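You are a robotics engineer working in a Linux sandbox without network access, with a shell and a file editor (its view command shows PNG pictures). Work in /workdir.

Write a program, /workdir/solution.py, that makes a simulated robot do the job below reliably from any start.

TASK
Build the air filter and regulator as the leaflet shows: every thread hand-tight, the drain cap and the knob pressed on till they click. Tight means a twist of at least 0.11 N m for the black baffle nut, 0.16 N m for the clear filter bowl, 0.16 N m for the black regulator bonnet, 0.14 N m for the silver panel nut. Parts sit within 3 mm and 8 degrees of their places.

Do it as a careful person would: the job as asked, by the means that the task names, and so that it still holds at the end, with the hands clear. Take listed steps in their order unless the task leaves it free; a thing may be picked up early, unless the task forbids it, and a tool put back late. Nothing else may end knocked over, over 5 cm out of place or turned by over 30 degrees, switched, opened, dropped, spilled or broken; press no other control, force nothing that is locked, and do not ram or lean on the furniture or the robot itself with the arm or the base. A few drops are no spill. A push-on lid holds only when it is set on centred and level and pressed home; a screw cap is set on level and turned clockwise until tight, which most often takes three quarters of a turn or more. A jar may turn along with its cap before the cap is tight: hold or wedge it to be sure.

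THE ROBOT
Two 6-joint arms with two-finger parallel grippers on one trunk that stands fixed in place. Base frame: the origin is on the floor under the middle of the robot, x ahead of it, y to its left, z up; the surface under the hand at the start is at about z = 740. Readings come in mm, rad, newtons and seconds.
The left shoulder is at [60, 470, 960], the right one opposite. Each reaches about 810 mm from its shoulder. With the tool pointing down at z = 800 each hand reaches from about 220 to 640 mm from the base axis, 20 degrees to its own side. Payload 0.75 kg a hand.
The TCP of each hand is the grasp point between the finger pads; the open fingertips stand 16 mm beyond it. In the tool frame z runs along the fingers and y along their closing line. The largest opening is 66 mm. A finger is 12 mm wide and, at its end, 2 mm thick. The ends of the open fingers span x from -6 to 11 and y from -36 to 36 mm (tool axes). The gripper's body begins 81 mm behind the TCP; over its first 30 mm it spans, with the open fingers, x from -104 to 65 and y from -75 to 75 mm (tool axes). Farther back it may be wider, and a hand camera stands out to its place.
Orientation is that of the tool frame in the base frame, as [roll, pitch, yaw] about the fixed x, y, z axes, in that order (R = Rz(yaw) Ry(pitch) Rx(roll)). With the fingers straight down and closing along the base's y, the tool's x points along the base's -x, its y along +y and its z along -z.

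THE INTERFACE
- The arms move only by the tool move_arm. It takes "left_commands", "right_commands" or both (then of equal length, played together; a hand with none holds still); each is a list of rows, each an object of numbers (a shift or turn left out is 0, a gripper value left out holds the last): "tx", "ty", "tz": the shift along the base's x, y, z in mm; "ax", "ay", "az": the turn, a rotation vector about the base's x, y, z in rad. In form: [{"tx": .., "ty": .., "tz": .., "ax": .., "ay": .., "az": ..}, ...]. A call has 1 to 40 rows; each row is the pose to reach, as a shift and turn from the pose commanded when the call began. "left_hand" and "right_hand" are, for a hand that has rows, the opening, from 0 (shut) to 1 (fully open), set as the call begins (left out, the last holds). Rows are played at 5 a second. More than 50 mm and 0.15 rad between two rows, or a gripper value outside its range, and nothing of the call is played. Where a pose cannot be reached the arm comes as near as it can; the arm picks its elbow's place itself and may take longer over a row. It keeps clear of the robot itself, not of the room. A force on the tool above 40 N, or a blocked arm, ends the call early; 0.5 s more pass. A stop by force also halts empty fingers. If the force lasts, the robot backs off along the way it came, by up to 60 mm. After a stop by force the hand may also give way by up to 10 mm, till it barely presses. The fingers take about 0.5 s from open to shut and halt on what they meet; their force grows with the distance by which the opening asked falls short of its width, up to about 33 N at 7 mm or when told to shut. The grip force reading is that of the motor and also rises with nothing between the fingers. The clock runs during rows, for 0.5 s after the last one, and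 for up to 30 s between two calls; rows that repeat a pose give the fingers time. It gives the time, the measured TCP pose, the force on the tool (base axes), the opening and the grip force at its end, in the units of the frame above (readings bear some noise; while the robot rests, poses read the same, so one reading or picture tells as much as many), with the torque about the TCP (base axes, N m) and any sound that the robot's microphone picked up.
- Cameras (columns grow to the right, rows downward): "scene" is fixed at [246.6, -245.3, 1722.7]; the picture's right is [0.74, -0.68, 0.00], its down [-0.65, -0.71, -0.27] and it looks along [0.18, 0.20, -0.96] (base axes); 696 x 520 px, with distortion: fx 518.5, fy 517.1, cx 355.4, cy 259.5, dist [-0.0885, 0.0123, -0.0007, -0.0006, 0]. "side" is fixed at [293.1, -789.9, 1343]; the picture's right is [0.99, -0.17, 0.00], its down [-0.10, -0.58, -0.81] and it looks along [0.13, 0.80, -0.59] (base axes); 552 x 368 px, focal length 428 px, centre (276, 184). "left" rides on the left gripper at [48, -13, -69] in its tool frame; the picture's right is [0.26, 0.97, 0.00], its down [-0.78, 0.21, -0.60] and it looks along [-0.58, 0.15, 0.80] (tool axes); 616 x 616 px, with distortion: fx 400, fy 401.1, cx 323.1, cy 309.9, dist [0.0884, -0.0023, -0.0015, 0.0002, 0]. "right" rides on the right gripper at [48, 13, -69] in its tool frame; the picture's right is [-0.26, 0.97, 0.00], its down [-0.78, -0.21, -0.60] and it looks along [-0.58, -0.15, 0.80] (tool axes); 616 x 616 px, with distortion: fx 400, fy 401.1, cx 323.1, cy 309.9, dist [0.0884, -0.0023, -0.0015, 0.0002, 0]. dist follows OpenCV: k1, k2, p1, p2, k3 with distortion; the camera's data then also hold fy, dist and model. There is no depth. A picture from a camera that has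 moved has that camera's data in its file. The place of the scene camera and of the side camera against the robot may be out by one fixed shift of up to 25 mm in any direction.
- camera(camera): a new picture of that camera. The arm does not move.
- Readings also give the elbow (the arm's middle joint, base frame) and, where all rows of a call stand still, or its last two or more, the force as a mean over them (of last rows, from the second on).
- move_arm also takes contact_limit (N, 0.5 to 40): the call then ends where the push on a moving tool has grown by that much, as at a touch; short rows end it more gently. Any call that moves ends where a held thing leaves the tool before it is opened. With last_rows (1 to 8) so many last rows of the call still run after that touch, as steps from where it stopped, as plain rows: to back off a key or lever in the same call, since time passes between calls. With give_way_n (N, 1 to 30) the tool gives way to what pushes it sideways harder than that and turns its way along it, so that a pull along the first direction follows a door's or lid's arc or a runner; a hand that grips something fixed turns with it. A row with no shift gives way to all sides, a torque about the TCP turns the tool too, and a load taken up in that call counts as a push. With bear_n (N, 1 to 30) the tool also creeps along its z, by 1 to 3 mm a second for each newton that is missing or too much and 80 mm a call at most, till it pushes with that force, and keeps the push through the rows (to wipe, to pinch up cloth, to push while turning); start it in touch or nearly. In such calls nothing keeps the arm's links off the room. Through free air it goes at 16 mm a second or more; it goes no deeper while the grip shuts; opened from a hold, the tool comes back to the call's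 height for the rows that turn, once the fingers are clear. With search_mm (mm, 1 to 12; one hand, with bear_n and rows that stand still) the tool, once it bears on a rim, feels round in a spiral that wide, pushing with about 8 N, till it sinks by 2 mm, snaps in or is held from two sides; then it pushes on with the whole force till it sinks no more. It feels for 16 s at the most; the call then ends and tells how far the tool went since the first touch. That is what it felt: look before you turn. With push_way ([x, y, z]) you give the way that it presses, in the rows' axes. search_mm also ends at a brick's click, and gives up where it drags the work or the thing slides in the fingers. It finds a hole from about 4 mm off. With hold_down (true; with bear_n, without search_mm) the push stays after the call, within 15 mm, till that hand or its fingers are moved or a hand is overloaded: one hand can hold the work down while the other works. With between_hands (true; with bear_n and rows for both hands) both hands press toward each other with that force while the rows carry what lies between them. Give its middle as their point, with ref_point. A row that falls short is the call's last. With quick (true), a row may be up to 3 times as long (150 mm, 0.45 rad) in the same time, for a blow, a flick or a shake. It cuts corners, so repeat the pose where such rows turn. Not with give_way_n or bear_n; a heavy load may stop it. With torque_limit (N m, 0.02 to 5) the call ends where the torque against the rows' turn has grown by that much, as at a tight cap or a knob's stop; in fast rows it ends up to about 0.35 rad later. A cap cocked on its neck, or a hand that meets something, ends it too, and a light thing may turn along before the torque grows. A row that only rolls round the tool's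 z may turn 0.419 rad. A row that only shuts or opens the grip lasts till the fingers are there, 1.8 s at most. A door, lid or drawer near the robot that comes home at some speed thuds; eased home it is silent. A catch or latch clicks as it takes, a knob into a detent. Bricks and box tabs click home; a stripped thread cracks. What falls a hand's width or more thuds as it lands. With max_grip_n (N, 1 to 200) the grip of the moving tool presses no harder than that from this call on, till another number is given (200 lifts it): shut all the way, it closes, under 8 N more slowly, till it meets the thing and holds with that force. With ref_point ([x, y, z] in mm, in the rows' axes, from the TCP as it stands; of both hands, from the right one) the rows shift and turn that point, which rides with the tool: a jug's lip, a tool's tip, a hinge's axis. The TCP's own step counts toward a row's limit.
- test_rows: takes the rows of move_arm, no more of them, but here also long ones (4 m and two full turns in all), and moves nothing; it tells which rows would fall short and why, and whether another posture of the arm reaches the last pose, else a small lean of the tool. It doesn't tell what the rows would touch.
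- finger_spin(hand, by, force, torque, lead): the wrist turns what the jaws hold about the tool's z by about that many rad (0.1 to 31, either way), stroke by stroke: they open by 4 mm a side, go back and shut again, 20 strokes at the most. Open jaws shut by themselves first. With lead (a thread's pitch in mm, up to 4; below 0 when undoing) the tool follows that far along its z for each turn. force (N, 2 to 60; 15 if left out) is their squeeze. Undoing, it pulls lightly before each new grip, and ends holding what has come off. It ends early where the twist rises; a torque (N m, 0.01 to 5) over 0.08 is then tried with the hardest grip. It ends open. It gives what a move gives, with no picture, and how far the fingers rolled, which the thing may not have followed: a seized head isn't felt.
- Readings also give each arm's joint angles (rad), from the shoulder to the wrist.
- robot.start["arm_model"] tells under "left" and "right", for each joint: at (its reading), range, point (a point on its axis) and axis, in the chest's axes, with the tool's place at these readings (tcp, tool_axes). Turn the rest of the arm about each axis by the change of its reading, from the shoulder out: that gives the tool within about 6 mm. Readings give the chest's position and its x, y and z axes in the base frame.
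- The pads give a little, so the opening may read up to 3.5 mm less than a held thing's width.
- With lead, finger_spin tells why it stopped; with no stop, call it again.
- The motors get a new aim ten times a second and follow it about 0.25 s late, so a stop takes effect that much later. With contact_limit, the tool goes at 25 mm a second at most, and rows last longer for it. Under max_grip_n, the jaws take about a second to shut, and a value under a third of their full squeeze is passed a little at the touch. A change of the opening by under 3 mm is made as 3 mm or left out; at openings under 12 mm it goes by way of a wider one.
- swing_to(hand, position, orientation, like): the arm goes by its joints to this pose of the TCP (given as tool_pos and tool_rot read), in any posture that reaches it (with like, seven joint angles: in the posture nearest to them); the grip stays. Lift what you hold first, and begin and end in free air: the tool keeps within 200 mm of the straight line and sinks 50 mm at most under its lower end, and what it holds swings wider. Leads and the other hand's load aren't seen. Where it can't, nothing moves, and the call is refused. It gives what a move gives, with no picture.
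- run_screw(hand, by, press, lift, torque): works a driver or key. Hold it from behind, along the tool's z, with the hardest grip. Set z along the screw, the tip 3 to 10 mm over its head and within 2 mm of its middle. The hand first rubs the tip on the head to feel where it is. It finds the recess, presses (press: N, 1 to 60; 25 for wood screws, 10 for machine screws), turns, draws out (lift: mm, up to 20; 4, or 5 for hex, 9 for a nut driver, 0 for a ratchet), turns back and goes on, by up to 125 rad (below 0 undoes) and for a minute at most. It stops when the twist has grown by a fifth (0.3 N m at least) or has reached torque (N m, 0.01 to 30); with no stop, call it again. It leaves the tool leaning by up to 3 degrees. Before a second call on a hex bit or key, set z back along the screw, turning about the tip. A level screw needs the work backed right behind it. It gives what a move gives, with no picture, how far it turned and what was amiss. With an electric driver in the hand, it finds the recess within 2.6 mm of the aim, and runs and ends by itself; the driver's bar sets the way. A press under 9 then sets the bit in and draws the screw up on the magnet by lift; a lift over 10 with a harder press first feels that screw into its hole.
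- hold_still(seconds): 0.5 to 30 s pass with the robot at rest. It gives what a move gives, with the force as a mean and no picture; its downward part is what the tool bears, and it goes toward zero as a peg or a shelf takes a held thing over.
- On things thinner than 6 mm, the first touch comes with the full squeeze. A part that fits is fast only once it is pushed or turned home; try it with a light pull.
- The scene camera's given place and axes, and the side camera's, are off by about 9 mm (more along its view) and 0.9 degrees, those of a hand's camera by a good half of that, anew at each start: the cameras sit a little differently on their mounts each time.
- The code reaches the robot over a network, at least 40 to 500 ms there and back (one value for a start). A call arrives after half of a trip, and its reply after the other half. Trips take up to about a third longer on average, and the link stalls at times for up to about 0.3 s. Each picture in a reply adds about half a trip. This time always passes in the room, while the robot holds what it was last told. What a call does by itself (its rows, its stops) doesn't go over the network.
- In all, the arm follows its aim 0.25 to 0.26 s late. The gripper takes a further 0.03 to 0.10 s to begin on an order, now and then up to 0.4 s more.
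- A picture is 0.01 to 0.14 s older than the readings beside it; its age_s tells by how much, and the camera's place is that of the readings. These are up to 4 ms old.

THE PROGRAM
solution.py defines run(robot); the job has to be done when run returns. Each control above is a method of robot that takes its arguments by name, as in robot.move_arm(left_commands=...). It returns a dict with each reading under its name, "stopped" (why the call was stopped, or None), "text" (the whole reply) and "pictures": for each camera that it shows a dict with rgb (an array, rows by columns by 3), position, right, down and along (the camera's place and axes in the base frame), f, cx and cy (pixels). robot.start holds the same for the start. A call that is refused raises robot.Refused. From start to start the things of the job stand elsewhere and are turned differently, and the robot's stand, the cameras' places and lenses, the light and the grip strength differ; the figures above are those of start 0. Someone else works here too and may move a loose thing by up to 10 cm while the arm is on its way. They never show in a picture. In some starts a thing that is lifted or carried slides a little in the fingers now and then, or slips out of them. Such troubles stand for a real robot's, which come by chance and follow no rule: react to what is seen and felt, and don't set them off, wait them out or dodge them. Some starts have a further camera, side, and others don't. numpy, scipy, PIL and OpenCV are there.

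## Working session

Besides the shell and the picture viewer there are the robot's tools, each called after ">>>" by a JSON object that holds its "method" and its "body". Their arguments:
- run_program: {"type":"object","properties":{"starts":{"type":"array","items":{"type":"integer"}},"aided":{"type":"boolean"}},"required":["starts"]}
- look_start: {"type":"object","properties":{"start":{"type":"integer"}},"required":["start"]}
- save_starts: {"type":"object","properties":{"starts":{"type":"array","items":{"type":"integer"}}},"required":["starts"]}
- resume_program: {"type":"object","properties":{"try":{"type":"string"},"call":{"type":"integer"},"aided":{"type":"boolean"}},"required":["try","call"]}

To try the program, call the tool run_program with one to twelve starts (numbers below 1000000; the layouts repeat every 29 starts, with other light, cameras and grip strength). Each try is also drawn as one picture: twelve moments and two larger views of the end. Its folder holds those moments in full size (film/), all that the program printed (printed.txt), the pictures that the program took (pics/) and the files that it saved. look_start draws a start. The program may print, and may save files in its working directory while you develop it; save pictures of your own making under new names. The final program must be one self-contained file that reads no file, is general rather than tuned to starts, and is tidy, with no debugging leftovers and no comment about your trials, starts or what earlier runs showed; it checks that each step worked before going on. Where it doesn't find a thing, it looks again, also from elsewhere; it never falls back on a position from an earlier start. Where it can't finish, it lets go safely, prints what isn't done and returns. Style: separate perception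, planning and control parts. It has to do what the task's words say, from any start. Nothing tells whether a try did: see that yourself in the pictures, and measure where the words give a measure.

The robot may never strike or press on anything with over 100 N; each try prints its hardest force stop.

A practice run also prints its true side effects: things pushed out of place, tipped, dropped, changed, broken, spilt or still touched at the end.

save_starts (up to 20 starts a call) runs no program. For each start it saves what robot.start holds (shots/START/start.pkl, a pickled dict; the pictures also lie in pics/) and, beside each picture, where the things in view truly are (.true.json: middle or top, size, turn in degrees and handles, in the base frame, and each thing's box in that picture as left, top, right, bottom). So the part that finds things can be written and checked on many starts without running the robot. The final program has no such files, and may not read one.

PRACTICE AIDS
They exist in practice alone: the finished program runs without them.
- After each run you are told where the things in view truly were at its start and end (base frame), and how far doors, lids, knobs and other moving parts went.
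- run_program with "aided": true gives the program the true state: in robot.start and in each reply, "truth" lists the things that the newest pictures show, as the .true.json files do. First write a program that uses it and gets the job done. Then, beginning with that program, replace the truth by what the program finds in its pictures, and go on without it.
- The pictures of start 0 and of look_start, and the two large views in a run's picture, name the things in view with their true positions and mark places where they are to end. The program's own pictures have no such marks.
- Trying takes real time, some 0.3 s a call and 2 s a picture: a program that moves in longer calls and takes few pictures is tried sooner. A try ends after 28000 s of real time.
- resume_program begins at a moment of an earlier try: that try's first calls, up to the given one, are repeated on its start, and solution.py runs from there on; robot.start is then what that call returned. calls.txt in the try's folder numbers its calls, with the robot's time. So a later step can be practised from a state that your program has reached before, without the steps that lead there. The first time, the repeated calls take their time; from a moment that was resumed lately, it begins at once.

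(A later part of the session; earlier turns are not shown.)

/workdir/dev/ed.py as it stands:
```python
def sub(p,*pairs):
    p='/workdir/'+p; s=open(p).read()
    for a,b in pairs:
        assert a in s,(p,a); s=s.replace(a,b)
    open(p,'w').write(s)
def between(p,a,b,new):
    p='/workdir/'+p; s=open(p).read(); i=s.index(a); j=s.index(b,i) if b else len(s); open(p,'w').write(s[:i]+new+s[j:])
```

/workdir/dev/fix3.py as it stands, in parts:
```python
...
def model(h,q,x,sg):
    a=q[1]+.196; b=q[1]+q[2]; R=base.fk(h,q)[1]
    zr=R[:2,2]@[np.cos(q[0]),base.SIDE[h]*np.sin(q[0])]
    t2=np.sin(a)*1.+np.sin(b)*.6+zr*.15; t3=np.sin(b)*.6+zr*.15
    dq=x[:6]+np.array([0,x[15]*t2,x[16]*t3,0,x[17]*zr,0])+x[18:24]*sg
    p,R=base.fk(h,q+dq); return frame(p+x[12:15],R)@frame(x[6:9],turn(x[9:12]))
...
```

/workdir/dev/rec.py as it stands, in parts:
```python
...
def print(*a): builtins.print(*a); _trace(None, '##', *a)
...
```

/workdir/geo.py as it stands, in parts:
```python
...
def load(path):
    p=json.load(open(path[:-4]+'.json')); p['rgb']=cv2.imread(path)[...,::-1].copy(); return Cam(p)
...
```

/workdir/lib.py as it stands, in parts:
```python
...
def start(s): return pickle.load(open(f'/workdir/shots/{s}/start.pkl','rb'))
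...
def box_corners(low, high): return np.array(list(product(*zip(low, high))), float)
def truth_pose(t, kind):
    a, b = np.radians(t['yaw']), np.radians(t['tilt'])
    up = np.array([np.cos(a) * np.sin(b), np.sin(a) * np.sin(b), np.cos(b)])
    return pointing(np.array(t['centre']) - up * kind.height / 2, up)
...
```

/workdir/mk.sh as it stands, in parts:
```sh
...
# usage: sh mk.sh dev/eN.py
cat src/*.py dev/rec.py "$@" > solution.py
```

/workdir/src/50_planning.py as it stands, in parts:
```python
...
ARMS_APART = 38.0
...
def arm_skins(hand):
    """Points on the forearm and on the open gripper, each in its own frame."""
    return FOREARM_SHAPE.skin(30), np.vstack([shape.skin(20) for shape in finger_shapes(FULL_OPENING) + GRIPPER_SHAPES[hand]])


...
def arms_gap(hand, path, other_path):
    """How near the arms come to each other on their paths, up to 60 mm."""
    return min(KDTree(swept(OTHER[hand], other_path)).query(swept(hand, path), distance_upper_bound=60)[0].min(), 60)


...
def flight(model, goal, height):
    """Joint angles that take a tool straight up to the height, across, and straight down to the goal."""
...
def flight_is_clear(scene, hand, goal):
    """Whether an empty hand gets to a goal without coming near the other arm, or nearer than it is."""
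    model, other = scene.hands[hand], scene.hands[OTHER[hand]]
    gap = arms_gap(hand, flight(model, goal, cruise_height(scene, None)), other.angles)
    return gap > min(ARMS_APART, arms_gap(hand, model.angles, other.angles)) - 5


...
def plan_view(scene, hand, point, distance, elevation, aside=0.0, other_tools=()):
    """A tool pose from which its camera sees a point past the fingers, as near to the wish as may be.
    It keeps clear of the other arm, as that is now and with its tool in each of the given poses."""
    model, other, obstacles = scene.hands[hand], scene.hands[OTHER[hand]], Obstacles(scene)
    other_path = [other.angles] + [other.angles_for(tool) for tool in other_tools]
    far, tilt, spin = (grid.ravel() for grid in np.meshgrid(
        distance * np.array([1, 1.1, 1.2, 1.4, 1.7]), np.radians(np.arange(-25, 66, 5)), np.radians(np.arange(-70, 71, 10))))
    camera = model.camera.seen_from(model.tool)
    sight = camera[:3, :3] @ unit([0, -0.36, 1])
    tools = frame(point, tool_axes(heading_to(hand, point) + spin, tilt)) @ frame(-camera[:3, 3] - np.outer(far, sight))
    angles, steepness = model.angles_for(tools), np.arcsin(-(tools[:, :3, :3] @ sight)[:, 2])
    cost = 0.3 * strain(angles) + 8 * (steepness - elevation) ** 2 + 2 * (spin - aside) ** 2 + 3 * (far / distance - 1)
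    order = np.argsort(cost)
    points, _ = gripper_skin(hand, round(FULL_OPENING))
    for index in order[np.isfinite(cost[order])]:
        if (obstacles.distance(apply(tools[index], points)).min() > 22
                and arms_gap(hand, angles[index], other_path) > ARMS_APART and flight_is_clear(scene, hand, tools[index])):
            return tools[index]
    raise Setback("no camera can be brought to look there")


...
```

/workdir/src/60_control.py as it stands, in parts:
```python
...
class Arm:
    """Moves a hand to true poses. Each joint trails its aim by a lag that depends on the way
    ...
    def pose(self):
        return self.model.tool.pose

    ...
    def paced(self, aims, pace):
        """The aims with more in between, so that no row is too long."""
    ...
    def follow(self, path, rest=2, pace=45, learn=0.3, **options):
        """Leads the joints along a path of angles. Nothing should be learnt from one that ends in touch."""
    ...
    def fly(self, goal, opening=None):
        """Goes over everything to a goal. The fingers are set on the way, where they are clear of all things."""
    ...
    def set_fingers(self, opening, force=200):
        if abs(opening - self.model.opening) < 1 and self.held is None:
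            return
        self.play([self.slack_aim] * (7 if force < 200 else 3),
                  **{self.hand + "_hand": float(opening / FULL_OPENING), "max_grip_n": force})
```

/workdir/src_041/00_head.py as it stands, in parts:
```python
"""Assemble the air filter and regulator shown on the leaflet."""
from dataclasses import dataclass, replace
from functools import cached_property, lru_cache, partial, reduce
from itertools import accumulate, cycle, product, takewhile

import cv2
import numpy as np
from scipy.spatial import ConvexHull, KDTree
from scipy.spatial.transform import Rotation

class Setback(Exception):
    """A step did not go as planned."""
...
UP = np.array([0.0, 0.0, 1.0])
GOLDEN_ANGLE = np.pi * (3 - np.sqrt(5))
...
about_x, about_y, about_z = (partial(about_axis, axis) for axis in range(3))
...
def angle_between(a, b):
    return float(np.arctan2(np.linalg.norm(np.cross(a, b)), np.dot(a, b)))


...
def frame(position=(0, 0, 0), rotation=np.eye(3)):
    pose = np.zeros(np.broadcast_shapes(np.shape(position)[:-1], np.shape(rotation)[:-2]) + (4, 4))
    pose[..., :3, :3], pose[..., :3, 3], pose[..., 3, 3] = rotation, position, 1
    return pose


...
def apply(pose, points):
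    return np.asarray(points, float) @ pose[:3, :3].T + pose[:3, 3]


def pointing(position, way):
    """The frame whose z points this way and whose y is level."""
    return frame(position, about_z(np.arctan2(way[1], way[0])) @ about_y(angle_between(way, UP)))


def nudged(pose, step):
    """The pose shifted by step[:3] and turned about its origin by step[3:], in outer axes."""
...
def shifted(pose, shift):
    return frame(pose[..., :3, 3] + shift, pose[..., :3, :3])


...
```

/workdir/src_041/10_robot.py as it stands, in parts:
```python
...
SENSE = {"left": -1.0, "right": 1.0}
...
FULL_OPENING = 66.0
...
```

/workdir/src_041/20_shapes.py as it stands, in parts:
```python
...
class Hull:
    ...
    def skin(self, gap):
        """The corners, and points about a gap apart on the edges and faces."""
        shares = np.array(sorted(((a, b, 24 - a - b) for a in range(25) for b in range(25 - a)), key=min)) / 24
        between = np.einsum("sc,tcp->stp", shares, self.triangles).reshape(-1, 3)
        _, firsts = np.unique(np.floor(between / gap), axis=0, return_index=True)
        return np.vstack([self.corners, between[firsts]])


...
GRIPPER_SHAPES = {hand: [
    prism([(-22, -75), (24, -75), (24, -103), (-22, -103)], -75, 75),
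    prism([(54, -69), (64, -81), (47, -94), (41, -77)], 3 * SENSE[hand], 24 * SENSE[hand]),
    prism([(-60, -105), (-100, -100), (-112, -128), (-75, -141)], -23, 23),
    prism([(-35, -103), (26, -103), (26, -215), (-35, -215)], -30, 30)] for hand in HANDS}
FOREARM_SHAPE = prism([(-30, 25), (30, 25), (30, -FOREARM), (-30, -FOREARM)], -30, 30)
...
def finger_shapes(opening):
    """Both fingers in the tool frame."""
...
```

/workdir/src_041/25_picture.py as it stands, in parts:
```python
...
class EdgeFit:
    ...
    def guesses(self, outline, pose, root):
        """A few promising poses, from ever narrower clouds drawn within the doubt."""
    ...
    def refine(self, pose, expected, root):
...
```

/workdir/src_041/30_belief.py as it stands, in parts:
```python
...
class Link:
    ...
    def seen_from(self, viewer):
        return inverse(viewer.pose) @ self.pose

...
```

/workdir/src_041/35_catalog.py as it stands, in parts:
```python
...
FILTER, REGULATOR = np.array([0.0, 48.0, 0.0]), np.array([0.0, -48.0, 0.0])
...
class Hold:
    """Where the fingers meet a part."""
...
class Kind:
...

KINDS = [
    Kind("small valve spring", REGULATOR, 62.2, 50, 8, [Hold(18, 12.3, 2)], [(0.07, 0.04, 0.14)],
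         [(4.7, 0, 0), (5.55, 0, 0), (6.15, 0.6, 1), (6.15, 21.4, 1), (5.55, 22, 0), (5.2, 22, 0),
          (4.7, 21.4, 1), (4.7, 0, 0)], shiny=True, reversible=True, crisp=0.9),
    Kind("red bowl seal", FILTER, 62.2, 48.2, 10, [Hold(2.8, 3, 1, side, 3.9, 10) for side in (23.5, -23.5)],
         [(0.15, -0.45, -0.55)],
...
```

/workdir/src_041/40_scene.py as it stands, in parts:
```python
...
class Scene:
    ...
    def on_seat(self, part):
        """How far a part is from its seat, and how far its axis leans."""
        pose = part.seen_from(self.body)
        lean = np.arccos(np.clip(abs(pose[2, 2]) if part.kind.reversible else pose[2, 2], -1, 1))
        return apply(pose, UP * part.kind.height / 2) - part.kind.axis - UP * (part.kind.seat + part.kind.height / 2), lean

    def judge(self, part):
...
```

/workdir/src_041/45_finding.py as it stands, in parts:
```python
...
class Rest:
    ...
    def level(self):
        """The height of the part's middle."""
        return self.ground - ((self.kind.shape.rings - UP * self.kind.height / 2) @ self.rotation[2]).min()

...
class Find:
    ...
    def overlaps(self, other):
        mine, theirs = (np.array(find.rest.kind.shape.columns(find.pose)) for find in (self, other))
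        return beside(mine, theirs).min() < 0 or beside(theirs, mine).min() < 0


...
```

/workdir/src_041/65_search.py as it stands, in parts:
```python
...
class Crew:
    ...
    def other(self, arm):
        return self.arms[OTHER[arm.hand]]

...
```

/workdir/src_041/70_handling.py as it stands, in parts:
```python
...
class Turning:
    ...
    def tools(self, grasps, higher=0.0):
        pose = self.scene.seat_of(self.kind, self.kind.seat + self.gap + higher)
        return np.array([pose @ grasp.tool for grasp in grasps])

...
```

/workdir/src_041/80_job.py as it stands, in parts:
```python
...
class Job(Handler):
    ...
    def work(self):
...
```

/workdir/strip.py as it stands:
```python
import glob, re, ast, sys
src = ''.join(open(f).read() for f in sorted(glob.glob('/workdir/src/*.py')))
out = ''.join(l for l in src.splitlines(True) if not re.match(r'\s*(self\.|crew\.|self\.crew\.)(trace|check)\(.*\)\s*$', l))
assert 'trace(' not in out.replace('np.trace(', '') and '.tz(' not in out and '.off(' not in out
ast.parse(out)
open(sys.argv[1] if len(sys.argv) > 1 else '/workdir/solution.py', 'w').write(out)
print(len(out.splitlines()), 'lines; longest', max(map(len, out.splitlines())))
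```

```bash
cd /workdir && cat src/45_finding.py
```

```text
# =====================================================================================
# Perception: finding the parts that lie about. What differs from the bare mat and table is
# matched with each part's silhouette in the ways it can rest, then with its edges and colour.
# Poses are in the mat's frame. Colours are logarithms of red, green and blue, less the mat's.
# =====================================================================================

WOOD = np.array([0.28, 0.02, -0.21], np.float32)
GROUND = np.array([column for shape in [WORK_AREA, MAT, BODY_SHAPES[0], STANDS[0]]
                   for column in shape.columns(np.eye(4))])
LEANS = np.radians([18, 29, 40])


def paint(canvas, picture, shapes, pose, origin=(0, 0)):
    """Adds the silhouette of shapes that have this pose before the camera."""
    for lump in (lump for shape in shapes for lump in shape.lumps):
        points = apply(pose, lump)
        points = points[points[:, 2] > 4]
        if len(points) > 2:
            pixels = np.clip(picture.project(points) - origin, -3000, 3000)
            cv2.fillConvexPoly(canvas, cv2.convexHull(np.rint(pixels * 8).astype(np.int32)), 1, shift=3)
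    return canvas


@lru_cache(maxsize=None)
def disc(radius):
    return cv2.getStructuringElement(cv2.MORPH_ELLIPSE, (2 * radius + 1,) * 2)


def grown(mask, pixels):
    return cv2.dilate(mask.astype(np.uint8), disc(pixels)) > 0


def within(block, points):
    return ((points > block.low) & (points < block.high))[..., :2].all(-1)


def likeness(kind, colours):
    """From 0 to 1, how well colours go with a part."""
    own = np.array(kind.colours)
    change = colours[..., None, :] - own
    hue = change.std(-1) / (0.07 + 0.25 * own.std(-1))
    return np.exp(-(hue ** 2 + (change.mean(-1) / (0.7 if kind.shiny else 0.4)) ** 2) / 2).max(-1)


@dataclass
class Rest:
    """A way in which a part may lie: how it is turned, on what, and how sure that makes its pose."""
    kind: Kind
    rotation: np.ndarray
    ground: float
    spread: tuple
    leaning: bool = False
    askew: bool = False

    @cached_property
    def level(self):
        """The height of the part's middle."""
        return self.ground - ((self.kind.shape.rings - UP * self.kind.height / 2) @ self.rotation[2]).min()

    def along(self, eye, ray):
        middle = eye + ray * (self.level - eye[2]) / min(ray[2], -0.05)
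        return frame(middle - self.rotation[:, 2] * self.kind.height / 2, self.rotation)

    def odds(self, pose):
        """Near 1 for a pose that is usual, not sunk into the ground, and borne by it."""
        points = apply(pose, self.kind.shape.rings.reshape(-1, 3))
        outside = np.maximum(beside(GROUND, points), points[:, 2:] - GROUND[:, 6])
        if self.askew:
            return 0.55 * np.exp(-(max(-outside.min() - 1.5, 0) / 5) ** 2)
        if self.leaning:
            unborne = outside[:, 1].min() - 1
        else:
            unborne = beside(GROUND[GROUND[:, 6] == self.ground], apply(pose, UP * self.kind.height / 2)).min()
        return (1.0 if self.rotation[2, 2] > 0.7 else 0.8) * np.exp(-(max(-outside.min() - 1.5, unborne, 0) / 5) ** 2)


def rotations_at(tilt, step):
    """Rotations with this tilt whose axes are about a step apart."""
    return about_z(np.linspace(0, 2 * np.pi, int(2 * np.pi * np.sin(tilt) / step) + 1, False)) @ about_y(tilt)


def all_tilts(kind):
    return np.radians(np.arange(0, 91 if kind.reversible else 181, 18))


def rests_near(kind, point, tilts):
    """The ways in which a part may rest about here at these tilts, or with None propped up
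    anyhow, in lists of those that differ only a little."""
    around = point + about_z(np.arange(8) * np.pi / 4)[:, :, 0] * (10 + 0.3 * kind.height)
    grounds = np.where(beside(GROUND, np.vstack([around, point])) <= 0, GROUND[:, 6], -np.inf).max(1)
    grounds = np.unique(grounds[np.isfinite(grounds)])
    if tilts is None:
        for ground, tilt in product(grounds, all_tilts(kind)):
            yield [Rest(kind, rotation, ground, (3, 3, 2, 0.15, 0.15, 0.15), askew=True)
                   for rotation in rotations_at(tilt, 0.4)]
        return
    count = 24 if kind.height > 50 else 12
    for ground, tilt in product(grounds, tilts):
        if np.sin(tilt) < 0.01:
            yield [Rest(kind, about_y(tilt), ground, (3, 3, 0.6, 0.006, 0.006, 0))]
        else:
            yield [Rest(kind, about_z(heading) @ about_y(tilt), ground, (3, 3, 0.8, 0.04, 0.04, 0.17))
                   for heading in np.arange(count // 2 if kind.reversible else count) * 2 * np.pi / count]
    outward = (point - np.clip(point, MAT.low + kind.radius, MAT.high - kind.radius))[:2]
    if min(tilts, default=1) < 0.01 and max(kind.radius - 10, 0) < np.linalg.norm(outward) < 2 * kind.radius + 10:
        yield [Rest(kind, about_z(np.arctan2(*outward[::-1])) @ about_y(lean), WORK_AREA.high[2],
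                    (3, 3, 1.5, 0.12, 0.12, 0), leaning=True) for lean in LEANS]


@dataclass
class Find:
    rest: Rest
    pose: np.ndarray
    merit: float
    close: bool = False

    @property
    def middle(self):
        return apply(self.pose, UP * self.rest.kind.height / 2)

    def overlaps(self, other):
        mine, theirs = (np.array(find.rest.kind.shape.columns(find.pose)) for find in (self, other))
        return beside(mine, theirs).min() < 0 or beside(theirs, mine).min() < 0


class Clutter:
    """What a hand's picture shows besides the mat, the table and all that is known."""

    def __init__(self, scene, hand, picture):
        self.picture, camera = picture, scene.hands[hand].camera
        self.mat = scene.mat.seen_from(camera)
        self.blockers = scene.blockers(hand, None)
        size = picture.rgb.shape[:2]
        self.eye = inverse(self.mat)[:3, 3]
        self.rays = picture.rays(np.indices(size)[::-1].reshape(2, -1).T).reshape(*size, 3) @ self.mat[:3, :3]
        on_mat, on_table = (self.eye + self.rays * (self.eye[2] - top) / np.maximum(-self.rays[..., 2:], 1e-3)
                            for top in (MAT.high[2], WORK_AREA.high[2]))
        mat = within(MAT, on_mat)
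        wood = within(WORK_AREA, on_table) & ~mat & ~within(MAT, on_table)
        self.scale = picture.focal[0] / (self.eye[2] - MAT.high[2])

        model = scene.hands[hand]
        self.hidden = paint(np.zeros(size, np.uint8), picture, model.tool.shapes, model.tool.seen_from(camera)) > 0
        known = paint(np.zeros(size, np.uint8), picture, LEAFLET + STANDS[1:], self.mat)
        for shape, pose in self.blockers:
            paint(known, picture, [] if shape is MAT_CORE else [shape], pose)
        self.open = ~grown(known, 3) & (mat | within(WORK_AREA, on_table))
        margin = int(1.5 + 1.5 * self.scale)
        mat, wood = ~grown(~mat, margin), ~grown(~wood, margin)

        light = self.light(mat & self.open, wood & self.open)
        self.colour, self.mat_colour = picture.colours - light, np.median(light, axis=(0, 1))
        hue = WOOD - WOOD.mean()
        woodiness = np.where(mat | wood, wood, np.clip(self.colour @ hue / (hue @ hue), 0, 1)).astype(np.float32)
        oddness = self.oddness(self.colour - woodiness[..., None] * WOOD, np.where(mat, 0.045, 0.11), 0.65)
        self.odd = np.where(self.open, np.clip(oddness - 0.5, 0, 1), 0.5).astype(np.float32)

    @staticmethod
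    def oddness(change, tint, shade):
        """Over 1 where a change of colour is more than shade or grain can make."""
        brighter = change.mean(-1)
        hue = np.linalg.norm(change - brighter[..., None], axis=-1)
        return np.hypot(hue / (tint + 0.12 * np.abs(brighter)), brighter / np.where(brighter > 0, 0.27, shade))

    def light(self, mat, wood):
        """The colour that the mat would have at each pixel."""
        bare = (self.picture.colours - wood[..., None] * WOOD)[::4, ::4]
        ground = (mat | wood)[::4, ::4]
        light = np.median(bare[ground], axis=0) if ground.any() else np.zeros(3)
        for tint, span in ((0.16, 60), (0.1, 30), (0.07, 16)):
            weight = (ground & (self.oddness(bare - light, tint, 0.3) < 1.0)).astype(np.float32)
            blur = partial(cv2.GaussianBlur, ksize=(0, 0), sigmaX=span * self.scale / 4)
            light = (blur(bare * weight[..., None]) + 0.02 * light) / (blur(weight) + 0.02)[..., None]
        return cv2.resize(light.astype(np.float32), mat.shape[::-1])

    def shows(self, points, radius):
        """Whether each of these places is in clear and near view, with so much room round it."""
        points = apply(self.mat, points)
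        pixels = np.rint(self.picture.project(points)).astype(int)
        inside = self.picture.contains(pixels) & (points[:, 2] > 0) & (np.linalg.norm(points, axis=1) < 430)
        room = cv2.distanceTransform(np.pad(~self.hidden, 1).astype(np.uint8), cv2.DIST_L2, 3)
        pixels[~inside] = 0
        return inside & (room[pixels[:, 1], pixels[:, 0]] * points[:, 2] > radius * self.picture.focal[0])

    def patches(self):
        """The pixels (columns and rows) of each odd patch that is large enough for a part."""
        odd = cv2.medianBlur(self.odd, 5) > 0.5
        count, labels = cv2.connectedComponents(grown(odd, 2).astype(np.uint8))
        pixels, labels = np.argwhere(odd)[:, ::-1], labels[odd]
        patches = (pixels[labels == label] for label in range(1, count))
        return [patch for patch in patches if len(patch) > 25 * self.scale ** 2]

    def silhouette(self, kind, pose):
        """A part's silhouette with a border, and the pixel at which the middle of that is."""
        seen = self.mat @ pose
        middle = apply(seen, UP * kind.height / 2)
        pixel = np.rint(self.picture.project(middle)).astype(int)
        half = int(min(np.abs(self.picture.project(apply(seen, kind.shape.rings)) - pixel).max() * 1.1, 330)) + 4
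        canvas = np.zeros((2 * half + 1,) * 2, np.uint8)
        return paint(canvas, self.picture, [kind.shape], seen, pixel - half), pixel

    @staticmethod
    def around(image, low, high, fill):
        """The part of an image from one pixel to another, filled out where it has none."""
        size = np.array(image.shape[1::-1])
        first, last = np.clip(low, 0, size), np.clip(high + 1, 0, size)
        part = np.full((*(high + 1 - low)[::-1], *image.shape[2:]), fill, image.dtype)
        if (last > first).all():
            (a, b), (c, d) = first - low, last - low
            part[b:d, a:c] = image[first[1]:last[1], first[0]:last[0]]
        return part

    @staticmethod
    def rims(inside, fineness=30):
        """A band within a silhouette's edge, and one outside it."""
        width = max(3, len(inside) // fineness)
        return (inside - cv2.erode(inside, disc(width)),
                cv2.dilate(inside, disc(width + 1)) - cv2.dilate(inside, disc(1)))

    def match(self, rest, low, high):
        """Where between two pixels a part's rim best has odd pixels inside it and plain ones outside."""
        middle = (low + high) // 2
        inside, _ = self.silhouette(rest.kind, rest.along(self.eye, self.rays[middle[1], middle[0]]))
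        inner, outer = (band.astype(np.float32) / max(int(band.sum()), 1) for band in self.rims(inside, 16))
        half = len(inside) // 2
        merits = cv2.matchTemplate(self.around(self.odd, low - half, high + half, 0.5), inner - outer, cv2.TM_CCORR)
        row, column = np.unravel_index(merits.argmax(), merits.shape)
        return Find(rest, rest.along(self.eye, self.rays[low[1] + row, low[0] + column]), float(merits.max()))

    def looks_like(self, kind, pose):
        """How much the pixels in and round a part's silhouette speak for it."""
        inside, pixel = self.silhouette(kind, pose)
        odd, open_, colour = (self.around(image, pixel - len(inside) // 2, pixel + len(inside) // 2, 0)
                              for image in (self.odd, self.open, self.colour))
        inner, outer = (odd[(band > 0) & open_] for band in self.rims(inside))
        weights = cv2.erode(inside, disc(1)) * open_ * odd ** 2
        if min(len(inner), len(outer), weights.sum()) < 8:
            return 0.0
        shown = len(inner) / self.rims(inside)[0].sum()
        return float(np.sqrt(max(inner.mean() - outer.mean(), 0) * shown)
                     * likeness(kind, np.average(colour, (0, 1), weights)))

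    def confirmed(self, find):
        """The find with its pose fitted to the edges, and a merit that counts them too."""
        rest, axes = find.rest, np.kron(np.eye(2), self.mat[:3, :3])
        sighting = EdgeFit(self.picture, [rest.kind.shape], self.blockers).best(
            self.mat @ find.pose, axes @ np.diag(np.square(rest.spread)) @ axes.T)
        if sighting is None:
            return Find(rest, find.pose, 0.0)
        pose = inverse(self.mat) @ sighting.pose
        edges = max(sighting.merit / np.sqrt(rest.kind.crisp) - 0.35, 0) / 0.5 * (1 - np.exp(-sighting.samples / 30))
        return Find(rest, pose, self.looks_like(rest.kind, pose) * edges * rest.odds(pose))

    def finds_at(self, patch, kind, tilts, count=1):
        low, high = patch.min(0), patch.max(0)
        ray = self.rays[tuple((low + high)[::-1] // 2)]
        point = self.eye + ray * (min(kind.radius, kind.height / 2) - 8 - self.eye[2]) / min(ray[2], -0.05)
        radius = kind.radius * self.picture.focal[0] / np.linalg.norm(point - self.eye)
        if (likeness(kind, self.colour[patch[:, 1], patch[:, 0]]) > 0.2).sum() > 0.45 * radius ** 2:
            for rests in rests_near(kind, point, tilts):
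                for find in best_first(self.match(rest, low, high) for rest in rests)[:count]:
                    if find.merit > 0.12 and self.looks_like(kind, find.pose) * find.rest.odds(find.pose) > 0.16:
                        yield self.confirmed(find)

    def finds(self, kinds, closely=None):
        """All that may be one of these parts, or with closely all near that spot. Away from
        it, odd ways to lie are tried only where standing explains little."""
        finds, near, thorough = [], [], closely is not None
        for patch in self.patches():
            if thorough:
                spot = apply(self.mat, closely)
                apart = np.linalg.norm(patch - self.picture.project(spot), axis=1).min()
                if apart * spot[2] > 25 * self.picture.focal[0]:
                    continue
            standing = [find for kind in kinds for find in self.finds_at(patch, kind, kind.rests[:1])]
            best = max(standing, key=lambda find: find.merit, default=None)
            finds += standing
            if (thorough or best is None or best.merit < 0.5
                    or self.silhouette(best.rest.kind, best.pose)[0].sum() < 0.6 * len(patch)):
                finds += [find for kind in kinds
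                          for find in self.finds_at(patch, kind, kind.rests[1:], 3 if thorough else 1)]
            near.append(patch)
        if thorough and len(kinds) == 1 and not any(find.merit > 0.45 for find in finds):
            finds += [find for patch in near for find in self.finds_at(patch, kinds[0], None)]
        return finds


def best_first(finds):
    return sorted(finds, key=lambda find: -find.merit)


def borne_out(finds, clutter):
    """The best of some finds, each judged anew by what another view shows of it."""
    return [replace(find, merit=max(find.merit / 2, 1.4 * np.sqrt(find.merit * clutter.confirmed(find).merit)))
            for find in best_first(finds)[:8]]


def sorted_out(finds, least):
    """The best finds such that no part is found twice and no two in the same place."""
    chosen = []
    for find in best_first(finds):
        if find.merit > least and not any(find.rest.kind is other.rest.kind or find.overlaps(other) for other in chosen):
            chosen.append(find)
    return chosen


class Hunt:
    """Finds a part in any pose on or about the body, where two pictures agree on its edges and colour."""

    CELL = 36
    GRID = np.array(list(product(np.linspace(-CELL / 2, CELL / 2, 13), repeat=3)))

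    def __init__(self, scene, part, pictures):
        self.scene, self.part, self.kind, self.pictures = scene, part, part.kind, pictures
        self.bodies = {hand: scene.body.seen_from(scene.hands[hand].camera) for hand in pictures}
        self.alike = {hand: cv2.GaussianBlur(np.minimum(2 * likeness(
            self.kind, picture.colours - scene.hands[hand].mat_colour), 1), (0, 0), 1.5)
            for hand, picture in pictures.items()}

    def promise(self, hand, pose, shifts):
        """How much a picture speaks for a pose that is moved by each of these shifts."""
        picture, seen = self.pictures[hand], self.bodies[hand] @ pose
        fit = EdgeFit(picture, [self.kind.shape])
        outline = fit.outline(seen)
        if len(outline) < fit.FEWEST_SAMPLES:
            return np.zeros(len(shifts))
        pixels, normals, _ = fit.linearised(outline[::len(outline) // 70 + 1], seen)
        middle = apply(seen, UP * self.kind.height / 2)
        moves = (picture.project(middle + shifts @ self.bodies[hand][:3, :3].T) - picture.project(middle))[:, None]
        surface = (picture.project(apply(seen, self.kind.shape.surface[::7])) + moves).astype(np.float32)
        colour = cv2.remap(self.alike[hand], surface[..., 0], surface[..., 1], cv2.INTER_NEAREST).mean(1)
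        return picture.edge_likeness(pixels + moves, normals, 3).mean(1) * np.minimum(colour, 0.6)

    def leads(self, middle):
        """The best place in a cell for each way that the part may be turned."""
        for rotation in np.vstack([rotations_at(tilt, 0.33) for tilt in all_tilts(self.kind)]):
            pose = frame(middle - rotation[:, 2] * self.kind.height / 2, rotation)
            promise = np.prod([self.promise(hand, pose, self.GRID) for hand in self.pictures], 0)
            yield promise.max(), shifted(pose, self.GRID[promise.argmax()])

    def fitted(self, pose):
        """The pose fitted to each picture in turn, and how well the worst bears it out."""
        merits, doubt = {}, np.diag(np.repeat([2.5, 0.13], 3) ** 2)
        for hand, picture in 2 * list(self.pictures.items()):
            body, axes = self.bodies[hand], np.kron(np.eye(2), self.bodies[hand][:3, :3])
            self.part.lies(self.scene.body, pose, np.zeros(6))
            fit = EdgeFit(picture, [self.kind.shape], self.scene.blockers(hand, self.part), sample_gap=3)
            sighting = fit.best(body @ pose, axes @ doubt @ axes.T)
            if sighting is None:
                return 0.0, pose
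            pose = inverse(body) @ sighting.pose
            doubt = np.linalg.inv(np.linalg.inv(doubt) + 0.3 * axes.T @ sighting.information @ axes)
            merits[hand] = (sighting.merit / self.kind.crisp * (1 - np.exp(-sighting.samples / 20))
                            * min(2 * self.scene.colour_fits(hand, picture, self.part), 1))
        return min(merits.values()), pose

    def best(self, cells):
        """The part's likeliest pose with its middle in one of these cells, in the body's frame, if any is likely."""
        leads = sorted((lead for cell in cells for lead in self.leads(cell)), key=lambda lead: -lead[0])
        poses = [pose for _, pose in leads[:6 + len(cells)]]
        poses += [pose @ self.kind.reversal for pose in poses if pose[2, 2] < -0.7]
        merit, pose = max(map(self.fitted, poses), key=lambda fit: fit[0] + 0.08 * (fit[1][2, 2] > 0.7))
        return pose if merit > 0.45 else None

    @classmethod
    def cells_over(cls, kind):
        low = kind.seat + kind.height / 2 - 4
        return [kind.axis + UP * (height + cls.CELL / 2)
                for height in np.arange(low, kind.entry + kind.reach, cls.CELL)]

    @classmethod
    def cells_on_body(cls, kind):
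        """Those in which a part may rest on the plate or a block, or lean on them."""
        columns = np.array([column for shape in BODY_SHAPES[:4] for column in shape.columns(np.eye(4))])
        spots = cls.CELL * np.array(list(product(np.arange(-1.5, 2), np.arange(-2.5, 3), [0])))
        return [spot + UP * (top + max(kind.radius, 14)) for spot, gaps in zip(spots, beside(columns, spots))
                for top, near in ((columns[0, 6], gaps[1:3].min() > -8), (columns[1, 6], gaps[1:].min() < 12)) if near]
```

```bash
cd /workdir && grep -H "left the tool\|thud" runs/0{37,39,40,41}*/printed.txt | grep '!!' | cut -c1-140; grep -H " held " runs/0{39,40,41}*/trace.txt | python3 -c "
import sys,numpy as np
for l in sys.stdin:
    if '[' not in l or '##' in l: continue
    v=np.array(l[l.index('[')+1:l.index(']')].split(),float)
    if ' held 3' in l or np.abs(v[:3]).max()>5 or np.abs(v[3:]).max()>14: print(' '.join(l.split()).replace('/trace.txt','')[5:])
" | head -50
```

```text
runs/037_start20/printed.txt:!! 122 move_arm heard: thud | stopped in row 14 (right hand): the held thing left the tool [reset]
runs/037_start6/printed.txt:!! 622 move_arm stopped in row 5 (left hand): the held thing left the tool [reset]
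runs/039_start13/printed.txt:!! 848 move_arm stopped in row 3 (right hand): the held thing left the tool [reset]
runs/039_start22/printed.txt:!! 841 move_arm heard: thud | stopped in row 10 (right hand): the held thing left the tool [reset]
runs/039_start6/printed.txt:!! 608 move_arm stopped in row 7 (right hand): the held thing left the tool [reset]
runs/039_start6/printed.txt:!! 813 move_arm heard: thud | stopped in row 7 (right hand): the held thing left the tool [reset]
runs/039_start6/printed.txt:!! 1062 move_arm stopped in row 7 (left hand): the held thing left the tool [reset]
runs/039_start6/printed.txt:!! 1303 move_arm stopped in row 5 (right hand): the held thing left the tool [reset]
runs/040_start16/printed.txt:!! 61 move_arm stopped in row 5 (right hand): the held thing left the tool [reset]
runs/040_start2/printed.txt:!! 979 move_arm stopped in row 4 (right hand): the held thing left the tool [reset]
runs/040_start2/printed.txt:!! 1007 move_arm stopped in row 4 (right hand): the held thing left the tool [reset]
runs/040_start2/printed.txt:!! 1033 move_arm stopped in row 4 (right hand): the held thing left the tool [reset]
runs/040_start2/printed.txt:!! 1060 move_arm stopped in row 4 (right hand): the held thing left the tool [reset]
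runs/040_start2/printed.txt:!! 1089 move_arm stopped in row 4 (right hand): the held thing left the tool [reset]
runs/040_start2/printed.txt:!! 1117 move_arm stopped in row 4 (right hand): the held thing left the tool [reset]
runs/040_start5/printed.txt:!! 1044 move_arm stopped in row 4 (right hand): the held thing left the tool [reset]
039_start13:610 held 1 [ 5.2 0.1 4.6 -0.1 -4.3 0.2]
039_start13:612 held 1 [ 5.3 0.2 4.6 -0.1 -4.3 0.2]
039_start3:113 held 3 [ 0.8 -0.1 -0.6 1.7 1. -1.9]
039_start6:837 held 3 [-0.5 0.2 -0.1 -0.6 -1. 0.4]
039_start6:1093 held 3 [-10.2 0.2 5.6 0.4 -1.9 -0.2]
039_start6:1282 held 1 [-5.7 0.1 0.1 -0. -2.3 0. ]
039_start6:1287 held 1 [-6.1 0. 2.2 -0. 1.4 0. ]
039_start6:1291 held 1 [-6.2 0. 1.9 -0. -1.4 0. ]
039_start6:1302 held 1 [-5.7 0.1 2.5 -0.1 6.9 0.1]
040_start5:42 held 1 [ 1.5 -1. -5.3 1. 1.2 0.4]
041_start45:828 held 1 [ 6.8 0.2 5.1 -0.3 -2.1 0.3]
041_start63:53 held 1 [ 0.9 -0.7 -6.2 0. -0.3 -0.2]
041_start81:139 held 1 [-7.4 -0.2 -5.5 -0.9 -0.5 0.4]
041_start81:143 held 1 [-6.9 0. -7.3 -0.7 -0.4 0.4]
041_start81:146 held 1 [-6.9 0.1 -7.3 -0.7 -0.4 0.4]
```

```bash
cd /workdir && awk 'length>120 {print FILENAME":"FNR": "$0}' src/*.py; grep -n "Hold(" src/*.py | cut -c1-170 | grep -v "Kind("; cat > dev/unused.py <<'E'
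import ast,re,collections
src=open('/tmp/clean.py').read(); t=ast.parse(src)
words=collections.Counter(re.findall(r'\w+',re.sub(r'#.*|"""[\s\S]*?"""','',src)))
for n in ast.walk(t):
    if isinstance(n,(ast.FunctionDef,ast.ClassDef)) and words[n.name]<2 and not n.name.startswith('__'): print('unused def',n.name)
    if isinstance(n,ast.alias) and words[n.asname or n.name]<2: print('unused import',n.name)
    if isinstance(n,ast.FunctionDef):
        st={x.id for x in ast.walk(n) if isinstance(x,ast.Name) and isinstance(x.ctx,ast.Store)}|{a.arg for a in n.args.args}
        ld={x.id for x in ast.walk(n) if isinstance(x,ast.Name) and isinstance(x.ctx,ast.Load)}
        if st-ld-{'_','self'}: print('unused local',n.name,st-ld-{'_','self'})
st={x.attr for x in ast.walk(t) if isinstance(x,ast.Attribute) and isinstance(x.ctx,ast.Store)}|{x.id for x in ast.walk(t) if isinstance(x,ast.Name) and isinstance(x.ctx,ast.Store)}
ld={x.attr for x in ast.walk(t) if isinstance(x,ast.Attribute) and isinstance(x.ctx,ast.Load)}|{x.id for x in ast.walk(t) if isinstance(x,ast.Name) and isinstance(x.ctx,ast.Load)}
print('never read',st-ld)
E
python3 - /tmp/clean.py < strip.py; python3 - < dev/unused.py
```

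```text
src/20_shapes.py:106:         return apply(self.pose, about_z(GOLDEN_ANGLE * np.arange(400))[:, :, 0] * radius[:, None] + np.outer(height, UP))
src/25_picture.py:212:             fits = [self.refine(pose, expected, root) for pose in [start] + self.guesses(outline, start, narrowing * root)]
src/35_catalog.py:130:          [Hold(5.5, 46.4, 1)] + [Hold(5.5, 6.9, 1, side, 3.9, 7, dislike=4) for side in (19.75, -19.75)], [(0.2, 0.08, 0.1)],
src/40_scene.py:68:         return apply(pose, UP * part.kind.height / 2) - part.kind.axis - UP * (part.kind.seat + part.kind.height / 2), lean
src/45_finding.py:304:         if find.merit > least and not any(find.rest.kind is other.rest.kind or find.overlaps(other) for other in chosen):
src/50_planning.py:64:     return FOREARM_SHAPE.skin(30), np.vstack([shape.skin(20) for shape in finger_shapes(FULL_OPENING) + GRIPPER_SHAPES[hand]])
src/50_planning.py:70:     return np.vstack([apply(pose, skin) for poses, skin in zip((frames[3], frames[6]), arm_skins(hand)) for pose in poses])
src/50_planning.py:319:         distance * np.array([1, 1.1, 1.2, 1.4, 1.7]), np.radians(np.arange(-25, 66, 5)), np.radians(np.arange(-70, 71, 10))))
src/50_planning.py:329:                 and arms_gap(hand, angles[index], other_path) > ARMS_APART and flight_is_clear(scene, hand, tools[index])):
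src/60_control.py:128:             self.follow(flight(self.model, shifted(self.pose, UP * (height - self.pose[2, 3])), height), rest=0, learn=0)
src/65_search.py:54:                 arm.fly(plan_view(scene, hand, apply(scene.body.pose, 50 * UP), distance, elevation, aside * SENSE[hand]))
src/80_job.py:86:         looks = [partial(self.search, [part], 1.5 * self.LIKELY if part.on else self.POSSIBLE), partial(self.examine, part)]
src/35_catalog.py:95:         push=Hold(5.1, 45.5, 0, 0, 3.4, 0)),
src/35_catalog.py:108:         [Hold(8.5, 13.8, 1.5, tilts=(0, 1.3))], [(-0.3, -0.39, -0.39)],
src/35_catalog.py:118:         [Hold(11, 22.1, 1.5), Hold(2.5, 14, 1, tilts=(2.0, 4), dislike=1)], [(0.24, 0.18, 0.27)],
src/35_catalog.py:130:         [Hold(5.5, 46.4, 1)] + [Hold(5.5, 6.9, 1, side, 3.9, 7, dislike=4) for side in (19.75, -19.75)], [(0.2, 0.08, 0.1)],
src/35_catalog.py:137:         push=Hold(31, 0, 0, 0, 4.7, 3)),
src/35_catalog.py:140:         push=Hold(15, 0, 0, 0, 4.7, 3)),
src/50_planning.py:258:    holds = [Hold(hold.height - hold.depth, hold.width, 0, across=2) for hold in kind.holds if not hold.aside]
2516 lines; longest 126
unused def pointing
unused local outline {'eye'}
never read {'_'}
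```

```bash
cd /workdir && python3 - <<'E'
exec(open('lib.py').read())
import dataclasses
pickle.dump([repr(dataclasses.astuple(k)) for k in KINDS],open('/tmp/kinds.pkl','wb'))
E
cat > /tmp/e.py <<'E'
exec(open('dev/ed.py').read())
P='''def pointing(position, way):
    """The frame whose z points this way and whose y is level."""
    return frame(position, about_z(np.arctan2(way[1], way[0])) @ about_y(angle_between(way, UP)))


'''
sub('src/00_head.py',(P,''),('''"""Assemble the air filter and regulator shown on the leaflet."""
''','''"""Assemble the air filter and regulator shown on the leaflet.

Perception fits the known shapes of the things to the hand cameras' pictures, and from that keeps
one belief about where the things are and how far the arms' readings are off.
Planning chooses grasps, views and paths that the arms can reach with room to spare.
Control moves the soft joints, takes and sets on the parts, turns the threads and presses the caps.
The job takes the parts in the leaflet's order, checks each step, and tries again after a setback.
"""
'''))
sub('dev/rec.py',('def truth_pose(',P.strip()+'\ndef truth_pose('))
sub('lib.py',('def truth_pose(',P.strip()+'\ndef truth_pose('))
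sub('src/20_shapes.py',('''        return apply(self.pose, about_z(GOLDEN_ANGLE * np.arange(400))[:, :, 0] * radius[:, None] + np.outer(height, UP))
''','''        ways = about_z(GOLDEN_ANGLE * np.arange(400))[:, :, 0]
        return apply(self.pose, ways * radius[:, None] + np.outer(height, UP))
'''))
sub('src/25_picture.py',('''            fits = [self.refine(pose, expected, root) for pose in [start] + self.guesses(outline, start, narrowing * root)]
''','''            guesses = [start] + self.guesses(outline, start, narrowing * root)
            fits = [self.refine(pose, expected, root) for pose in guesses]
'''))
sub('src/40_scene.py',('''        pose = part.seen_from(self.body)
        lean = np.arccos(np.clip(abs(pose[2, 2]) if part.kind.reversible else pose[2, 2], -1, 1))
        return apply(pose, UP * part.kind.height / 2) - part.kind.axis - UP * (part.kind.seat + part.kind.height / 2), lean
''','''        pose, kind = part.seen_from(self.body), part.kind
        lean = np.arccos(np.clip(abs(pose[2, 2]) if kind.reversible else pose[2, 2], -1, 1))
        return apply(pose, UP * kind.height / 2) - kind.axis - UP * (kind.seat + kind.height / 2), lean
'''))
sub('src/45_finding.py',('''        if find.merit > least and not any(find.rest.kind is other.rest.kind or find.overlaps(other) for other in chosen):
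''','''        taken = any(find.rest.kind is other.rest.kind or find.overlaps(other) for other in chosen)
        if find.merit > least and not taken:
'''))
sub('src/50_planning.py',('''    return FOREARM_SHAPE.skin(30), np.vstack([shape.skin(20) for shape in finger_shapes(FULL_OPENING) + GRIPPER_SHAPES[hand]])
''','''    gripper = finger_shapes(FULL_OPENING) + GRIPPER_SHAPES[hand]
    return FOREARM_SHAPE.skin(30), np.vstack([shape.skin(20) for shape in gripper])
'''),('''    return np.vstack([apply(pose, skin) for poses, skin in zip((frames[3], frames[6]), arm_skins(hand)) for pose in poses])
''','''    links = zip((frames[3], frames[6]), arm_skins(hand))
    return np.vstack([apply(pose, skin) for poses, skin in links for pose in poses])
'''),('''    far, tilt, spin = (grid.ravel() for grid in np.meshgrid(
        distance * np.array([1, 1.1, 1.2, 1.4, 1.7]), np.radians(np.arange(-25, 66, 5)), np.radians(np.arange(-70, 71, 10))))
''','''    far, tilt, spin = np.array(list(product(distance * np.array([1, 1.1, 1.2, 1.4, 1.7]),
                                            np.radians(range(-25, 66, 5)), np.radians(range(-70, 71, 10))))).T
'''),('''                and arms_gap(hand, angles[index], other_path) > ARMS_APART and flight_is_clear(scene, hand, tools[index])):
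''','''                and arms_gap(hand, angles[index], other_path) > ARMS_APART
                and flight_is_clear(scene, hand, tools[index])):
'''))
sub('src/60_control.py',('''            self.follow(flight(self.model, shifted(self.pose, UP * (height - self.pose[2, 3])), height), rest=0, learn=0)
''','''            aloft = shifted(self.pose, UP * (height - self.pose[2, 3]))
            self.follow(flight(self.model, aloft, height), rest=0, learn=0)
'''))
sub('src/65_search.py',('''                arm.fly(plan_view(scene, hand, apply(scene.body.pose, 50 * UP), distance, elevation, aside * SENSE[hand]))
''','''                point = apply(scene.body.pose, 50 * UP)
                arm.fly(plan_view(scene, hand, point, distance, elevation, aside * SENSE[hand]))
'''))
sub('src/80_job.py',('''        looks = [partial(self.search, [part], 1.5 * self.LIKELY if part.on else self.POSSIBLE), partial(self.examine, part)]
''','''        least = 1.5 * self.LIKELY if part.on else self.POSSIBLE
        looks = [partial(self.search, [part], least), partial(self.examine, part)]
'''))
between('src/35_catalog.py','KINDS = [',None,'''KINDS = [  # in the leaflet's order
    Kind("small valve spring", REGULATOR, entry=62.2, seat=50, squeeze=8, holds=[Hold(18, 12.3, 2)],
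         colours=[(0.07, 0.04, 0.14)], shiny=True, crisp=0.9, reversible=True,
         profile=[(4.7, 0, 0), (5.55, 0, 0), (6.15, 0.6, 1), (6.15, 21.4, 1), (5.55, 22, 0), (5.2, 22, 0),
                  (4.7, 21.4, 1), (4.7, 0, 0)]),
    Kind("red bowl seal", FILTER, entry=62.2, seat=48.2, squeeze=10,
         holds=[Hold(2.8, 3, 1, aside=side, across=3.9, room=10) for side in (23.5, -23.5)],
         proud=12.8, push=Hold(5.1, 45.5, 0, across=3.4, room=0),
         colours=[(0.15, -0.45, -0.55)], shiny=True, reversible=True,
         profile=[(22.1, 1.1, 1), (23.6, 0, 1), (25.1, 1.1, 1), (25.1, 4, 1), (23.6, 5.1, 1), (22.1, 4, 1),
                  (22.1, 1.1, 0)]),
    Kind("brass poppet", REGULATOR, entry=72, seat=63.2, squeeze=8, holds=[Hold(13, 15.4, 2)],
         colours=[(-0.7, -0.8, -0.9), (0.15, 0, -0.15)], shiny=True, crisp=0.95,
         profile=[(0, 0, 0), (2.6, 0, 0), (3.75, 1.3, 1), (3.75, 8.8, 0), (7.7, 8.8, 1), (7.7, 15.05, 1),
                  (7.5, 17.05, 1), (2.4, 17.05, 1), (2.4, 29.15, 1), (1.7, 30, 0), (0, 30, 0)]),
    Kind("white swirl vane", FILTER, entry=116.2, seat=62.2, squeeze=8, holds=[Hold(6.5, 33, 2)],
         colours=[(0.33, 0.27, 0.33)], reversible=True,
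         profile=[(3.65, 0, 0), (16.55, 0, 1), (16.55, 11.8, 1), (15.05, 11.8, 1), (8.9, 11.8, 1),
                  (3.65, 11.8, 1), (3.65, 0, 0)]),
    Kind("white valve seat", REGULATOR, entry=93.5, seat=62.2, squeeze=8, holds=[Hold(12, 28.2, 3)],
         colours=[(0.41, 0.35, 0.43)],
         profile=[(2.95, 0, 0), (14.1, 0, 1), (14.1, 22.1, 1), (13.2, 23, 1), (2.95, 23, 1), (2.95, 0, 0)]),
    Kind("bronze filter element", FILTER, entry=116.2, seat=74.2, squeeze=8, holds=[Hold(17, 26, 4)],
         colours=[(0.14, -0.17, -0.61)], reversible=True,
         profile=[(3.6, 0, 0), (12, 0, 1), (13, 1, 1), (13, 31.2, 1), (12, 32.2, 1), (4.6, 32.2, 0),
                  (3.6, 31.2, 1), (3.6, 0, 0)]),
    Kind("black diaphragm", REGULATOR, entry=93.5, seat=85.4, squeeze=5,
         holds=[Hold(8.5, 13.8, 1.5, tilts=(0, 1.3))],
         colours=[(-0.3, -0.39, -0.39)], shiny=True, soft=True,
         profile=[(0, 0, 0), (19.35, 0, 1), (19.35, 1.25, 1), (15.05, 1.25, 0), (15.05, 2.75, 1), (6.95, 2.75, 1),
                  (6.95, 12.15, 1), (5.45, 14.15, 1), (0, 14.15, 0)]),
    Kind("black baffle nut", FILTER, entry=116.2, seat=106.2, squeeze=15,
         holds=[Hold(11, 22.1, 2, tilts=(0, 1.65))], proud=6.0, twist=0.11,
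         colours=[(-1.34, -1.42, -1.3)],
         profile=[(3.25, 0, 0), (17.1, 0, 1), (17.1, 2, 1), (11.1, 2, 0), (11.1, 14.3, 1),
                  (3.25, 14.3, 1), (3.25, 0, 0)]),
    Kind("green main spring", REGULATOR, entry=99.6, seat=88.3, squeeze=8, holds=[Hold(20, 21.6, 4)],
         colours=[(-0.87, -0.45, -0.77)], crisp=0.75, reversible=True,
         profile=[(7.75, 0, 0), (9.8, 0, 0), (10.8, 1.2, 1), (10.8, 30.7, 1), (9.5, 32, 0), (8.75, 32, 0),
                  (7.75, 30.7, 1), (7.75, 0, 0)]),
    Kind("steel spring button", REGULATOR, entry=120.3, seat=114.3, squeeze=8,
         holds=[Hold(11, 22.1, 1.5), Hold(2.5, 14, 1, tilts=(2.0, 4), dislike=1)],
         colours=[(0.24, 0.18, 0.27)], shiny=True, crisp=0.9,
         profile=[(0, 0, 0), (5.55, 0, 1), (6.95, 1.5, 1), (6.95, 6.2, 0), (11.05, 6.2, 1), (11.05, 14.3, 1),
                  (10.05, 15.3, 1), (3, 15.3, 1), (0, 13.3, 0)]),
    Kind("black regulator bonnet", REGULATOR, entry=129.6, seat=48.3, squeeze=25,
         holds=[Hold(40, 51.7, 8), Hold(76, 30.8, 6, tilts=(0, 2.0))], proud=3.7, twist=0.16,
         colours=[(-1.18, -1.27, -1.15)],
         profile=[(0, 45, 0), (22.5, 45, 0), (22.5, 0, 1), (25.85, 0, 1), (25.85, 46.05, 1), (23.85, 49.1, 1),
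                  (15.5, 49.1, 0), (15.5, 62.1, 1), (15.4, 87, 1), (13.9, 89, 1), (0, 89, 0)]),
    Kind("clear filter bowl", FILTER, entry=121, seat=53.8, squeeze=15,
         holds=[Hold(58, 50.2, 6)], proud=4.3, twist=0.16,
         colours=[(-0.15, -0.09, 0.09)],
         profile=[(0, 0, 0), (25.1, 0, 1), (25.1, 7.4, 1), (25.1, 70, 0), (22.7, 77.2, 0), (13.8, 83.8, 0),
                  (4.45, 85.7, 1), (4.45, 95, 1), (3.45, 96, 1), (1.5, 96, 1), (0, 96, 0)]),
    Kind("silver panel nut", REGULATOR, entry=137.2, seat=97.8, squeeze=15,
         holds=[Hold(5.5, 46.4, 1)] + [Hold(5.5, 6.9, 1, aside=side, across=3.9, room=7, dislike=4)
                                       for side in (19.75, -19.75)],
         proud=4.6, twist=0.14, colours=[(0.2, 0.08, 0.1)], shiny=True, reversible=True,
         profile=[(16.3, 0, 1), (23.2, 0, 1), (23.2, 8.8, 1), (22.35, 9.6, 1), (17.15, 9.6, 1),
                  (16.3, 8.8, 1), (16.3, 0, 0)]),
    Kind("black bowl guard", FILTER, entry=135, seat=48.2, squeeze=6, holds=[Hold(54, 56.8, 3)], drop=18,
         colours=[(-0.93, -0.93, -0.89)], reversible=True,
         profile=[(25.85, 0, 1), (28.4, 0, 1), (28.4, 60, 1), (25.85, 60, 1), (25.85, 0, 0)]),
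    Kind("blue adjusting knob", REGULATOR, entry=137.2, seat=110.5, squeeze=15, holds=[Hold(17, 42.4, 4)],
         proud=1.5, push=Hold(31, 0, 0, across=4.7, room=3), clicks=True,
         colours=[(-0.96, -0.44, 0.2)],
         profile=[(0, 0, 0), (21.1, 0, 1), (21.1, 28, 1), (19, 31, 1), (0, 31, 0)]),
    Kind("orange drain cap", FILTER, entry=149.3, seat=139.2, squeeze=15, holds=[Hold(8, 17.4, 2)],
         proud=1.5, push=Hold(15, 0, 0, across=4.7, room=3), clicks=True,
         colours=[(0.37, -0.48, -0.94)],
         profile=[(0, 0, 0), (8.6, 0, 1), (8.6, 14, 1), (7.6, 15, 1), (0, 15, 0)]),
]
''')
E
python3 - < /tmp/e.py; python3 - <<'E'
exec(open('lib.py').read())
import dataclasses
print([repr(dataclasses.astuple(k)) for k in KINDS]==pickle.load(open('/tmp/kinds.pkl','rb')))
E
cat > dev/drops.py <<'E'
RESUME=None
def go(job):
    rng = np.random.default_rng(int(abs(job.robot.start['left_tool_pos'][0] * 10 + job.robot.start['right_tool_pos'][1] * 1000)))
    plan = {KINDS[i].name: rng.choice([0, 1, 1, 1, 1, 2]) for i in rng.choice(16, 3, replace=False)}
    print('drop plan', {k: int(v) for k, v in plan.items()})
    plain = Arm.play
    def play(self, aims, pace=45, **options):
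        name = self.held and self.held.kind.name
        if name in plan and not options:
            plan[name] -= 1
            if plan[name] < 0:
                del plan[name]
                rows = self.paced(aims, pace); k = rng.integers(2, len(rows) + 1)
                plain(self, rows[:k], pace)
                job.trace('DROP', name, job.off(self.held))
                self.set_fingers(min(self.model.opening + 8, 66)); self.set_fingers(0, self.held.kind.squeeze)
                self.adrift = True
                raise Setback('injected drop')
        return plain(self, aims, pace, **options)
    Arm.play = play
    job.work()
E
sh mk.sh dev/drops.py && time (S=3 python3 - < dev/fake2.py 2>&1 | tail -12 | cut -c1-200)
```

```text
False
drop plan {'red bowl seal': 1, 'white swirl vane': 1, 'blue adjusting knob': 2}
Setback, red bowl seal: injected drop
Setback, white swirl vane: injected drop
The black baffle nut is down and turns no farther, but its twist could not be felt.
The black regulator bonnet is down and turns no farther, but its twist could not be felt.
The clear filter bowl is down and turns no farther, but its twist could not be felt.
The silver panel nut is down and turns no farther, but its twist could not be felt.
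Setback, blue adjusting knob: injected drop
All parts are home.
calls 1276 real 36 cpu 36 MB 188
959 6446
real	0m36.235s
user	0m36.385s
sys	0m0.400s
```

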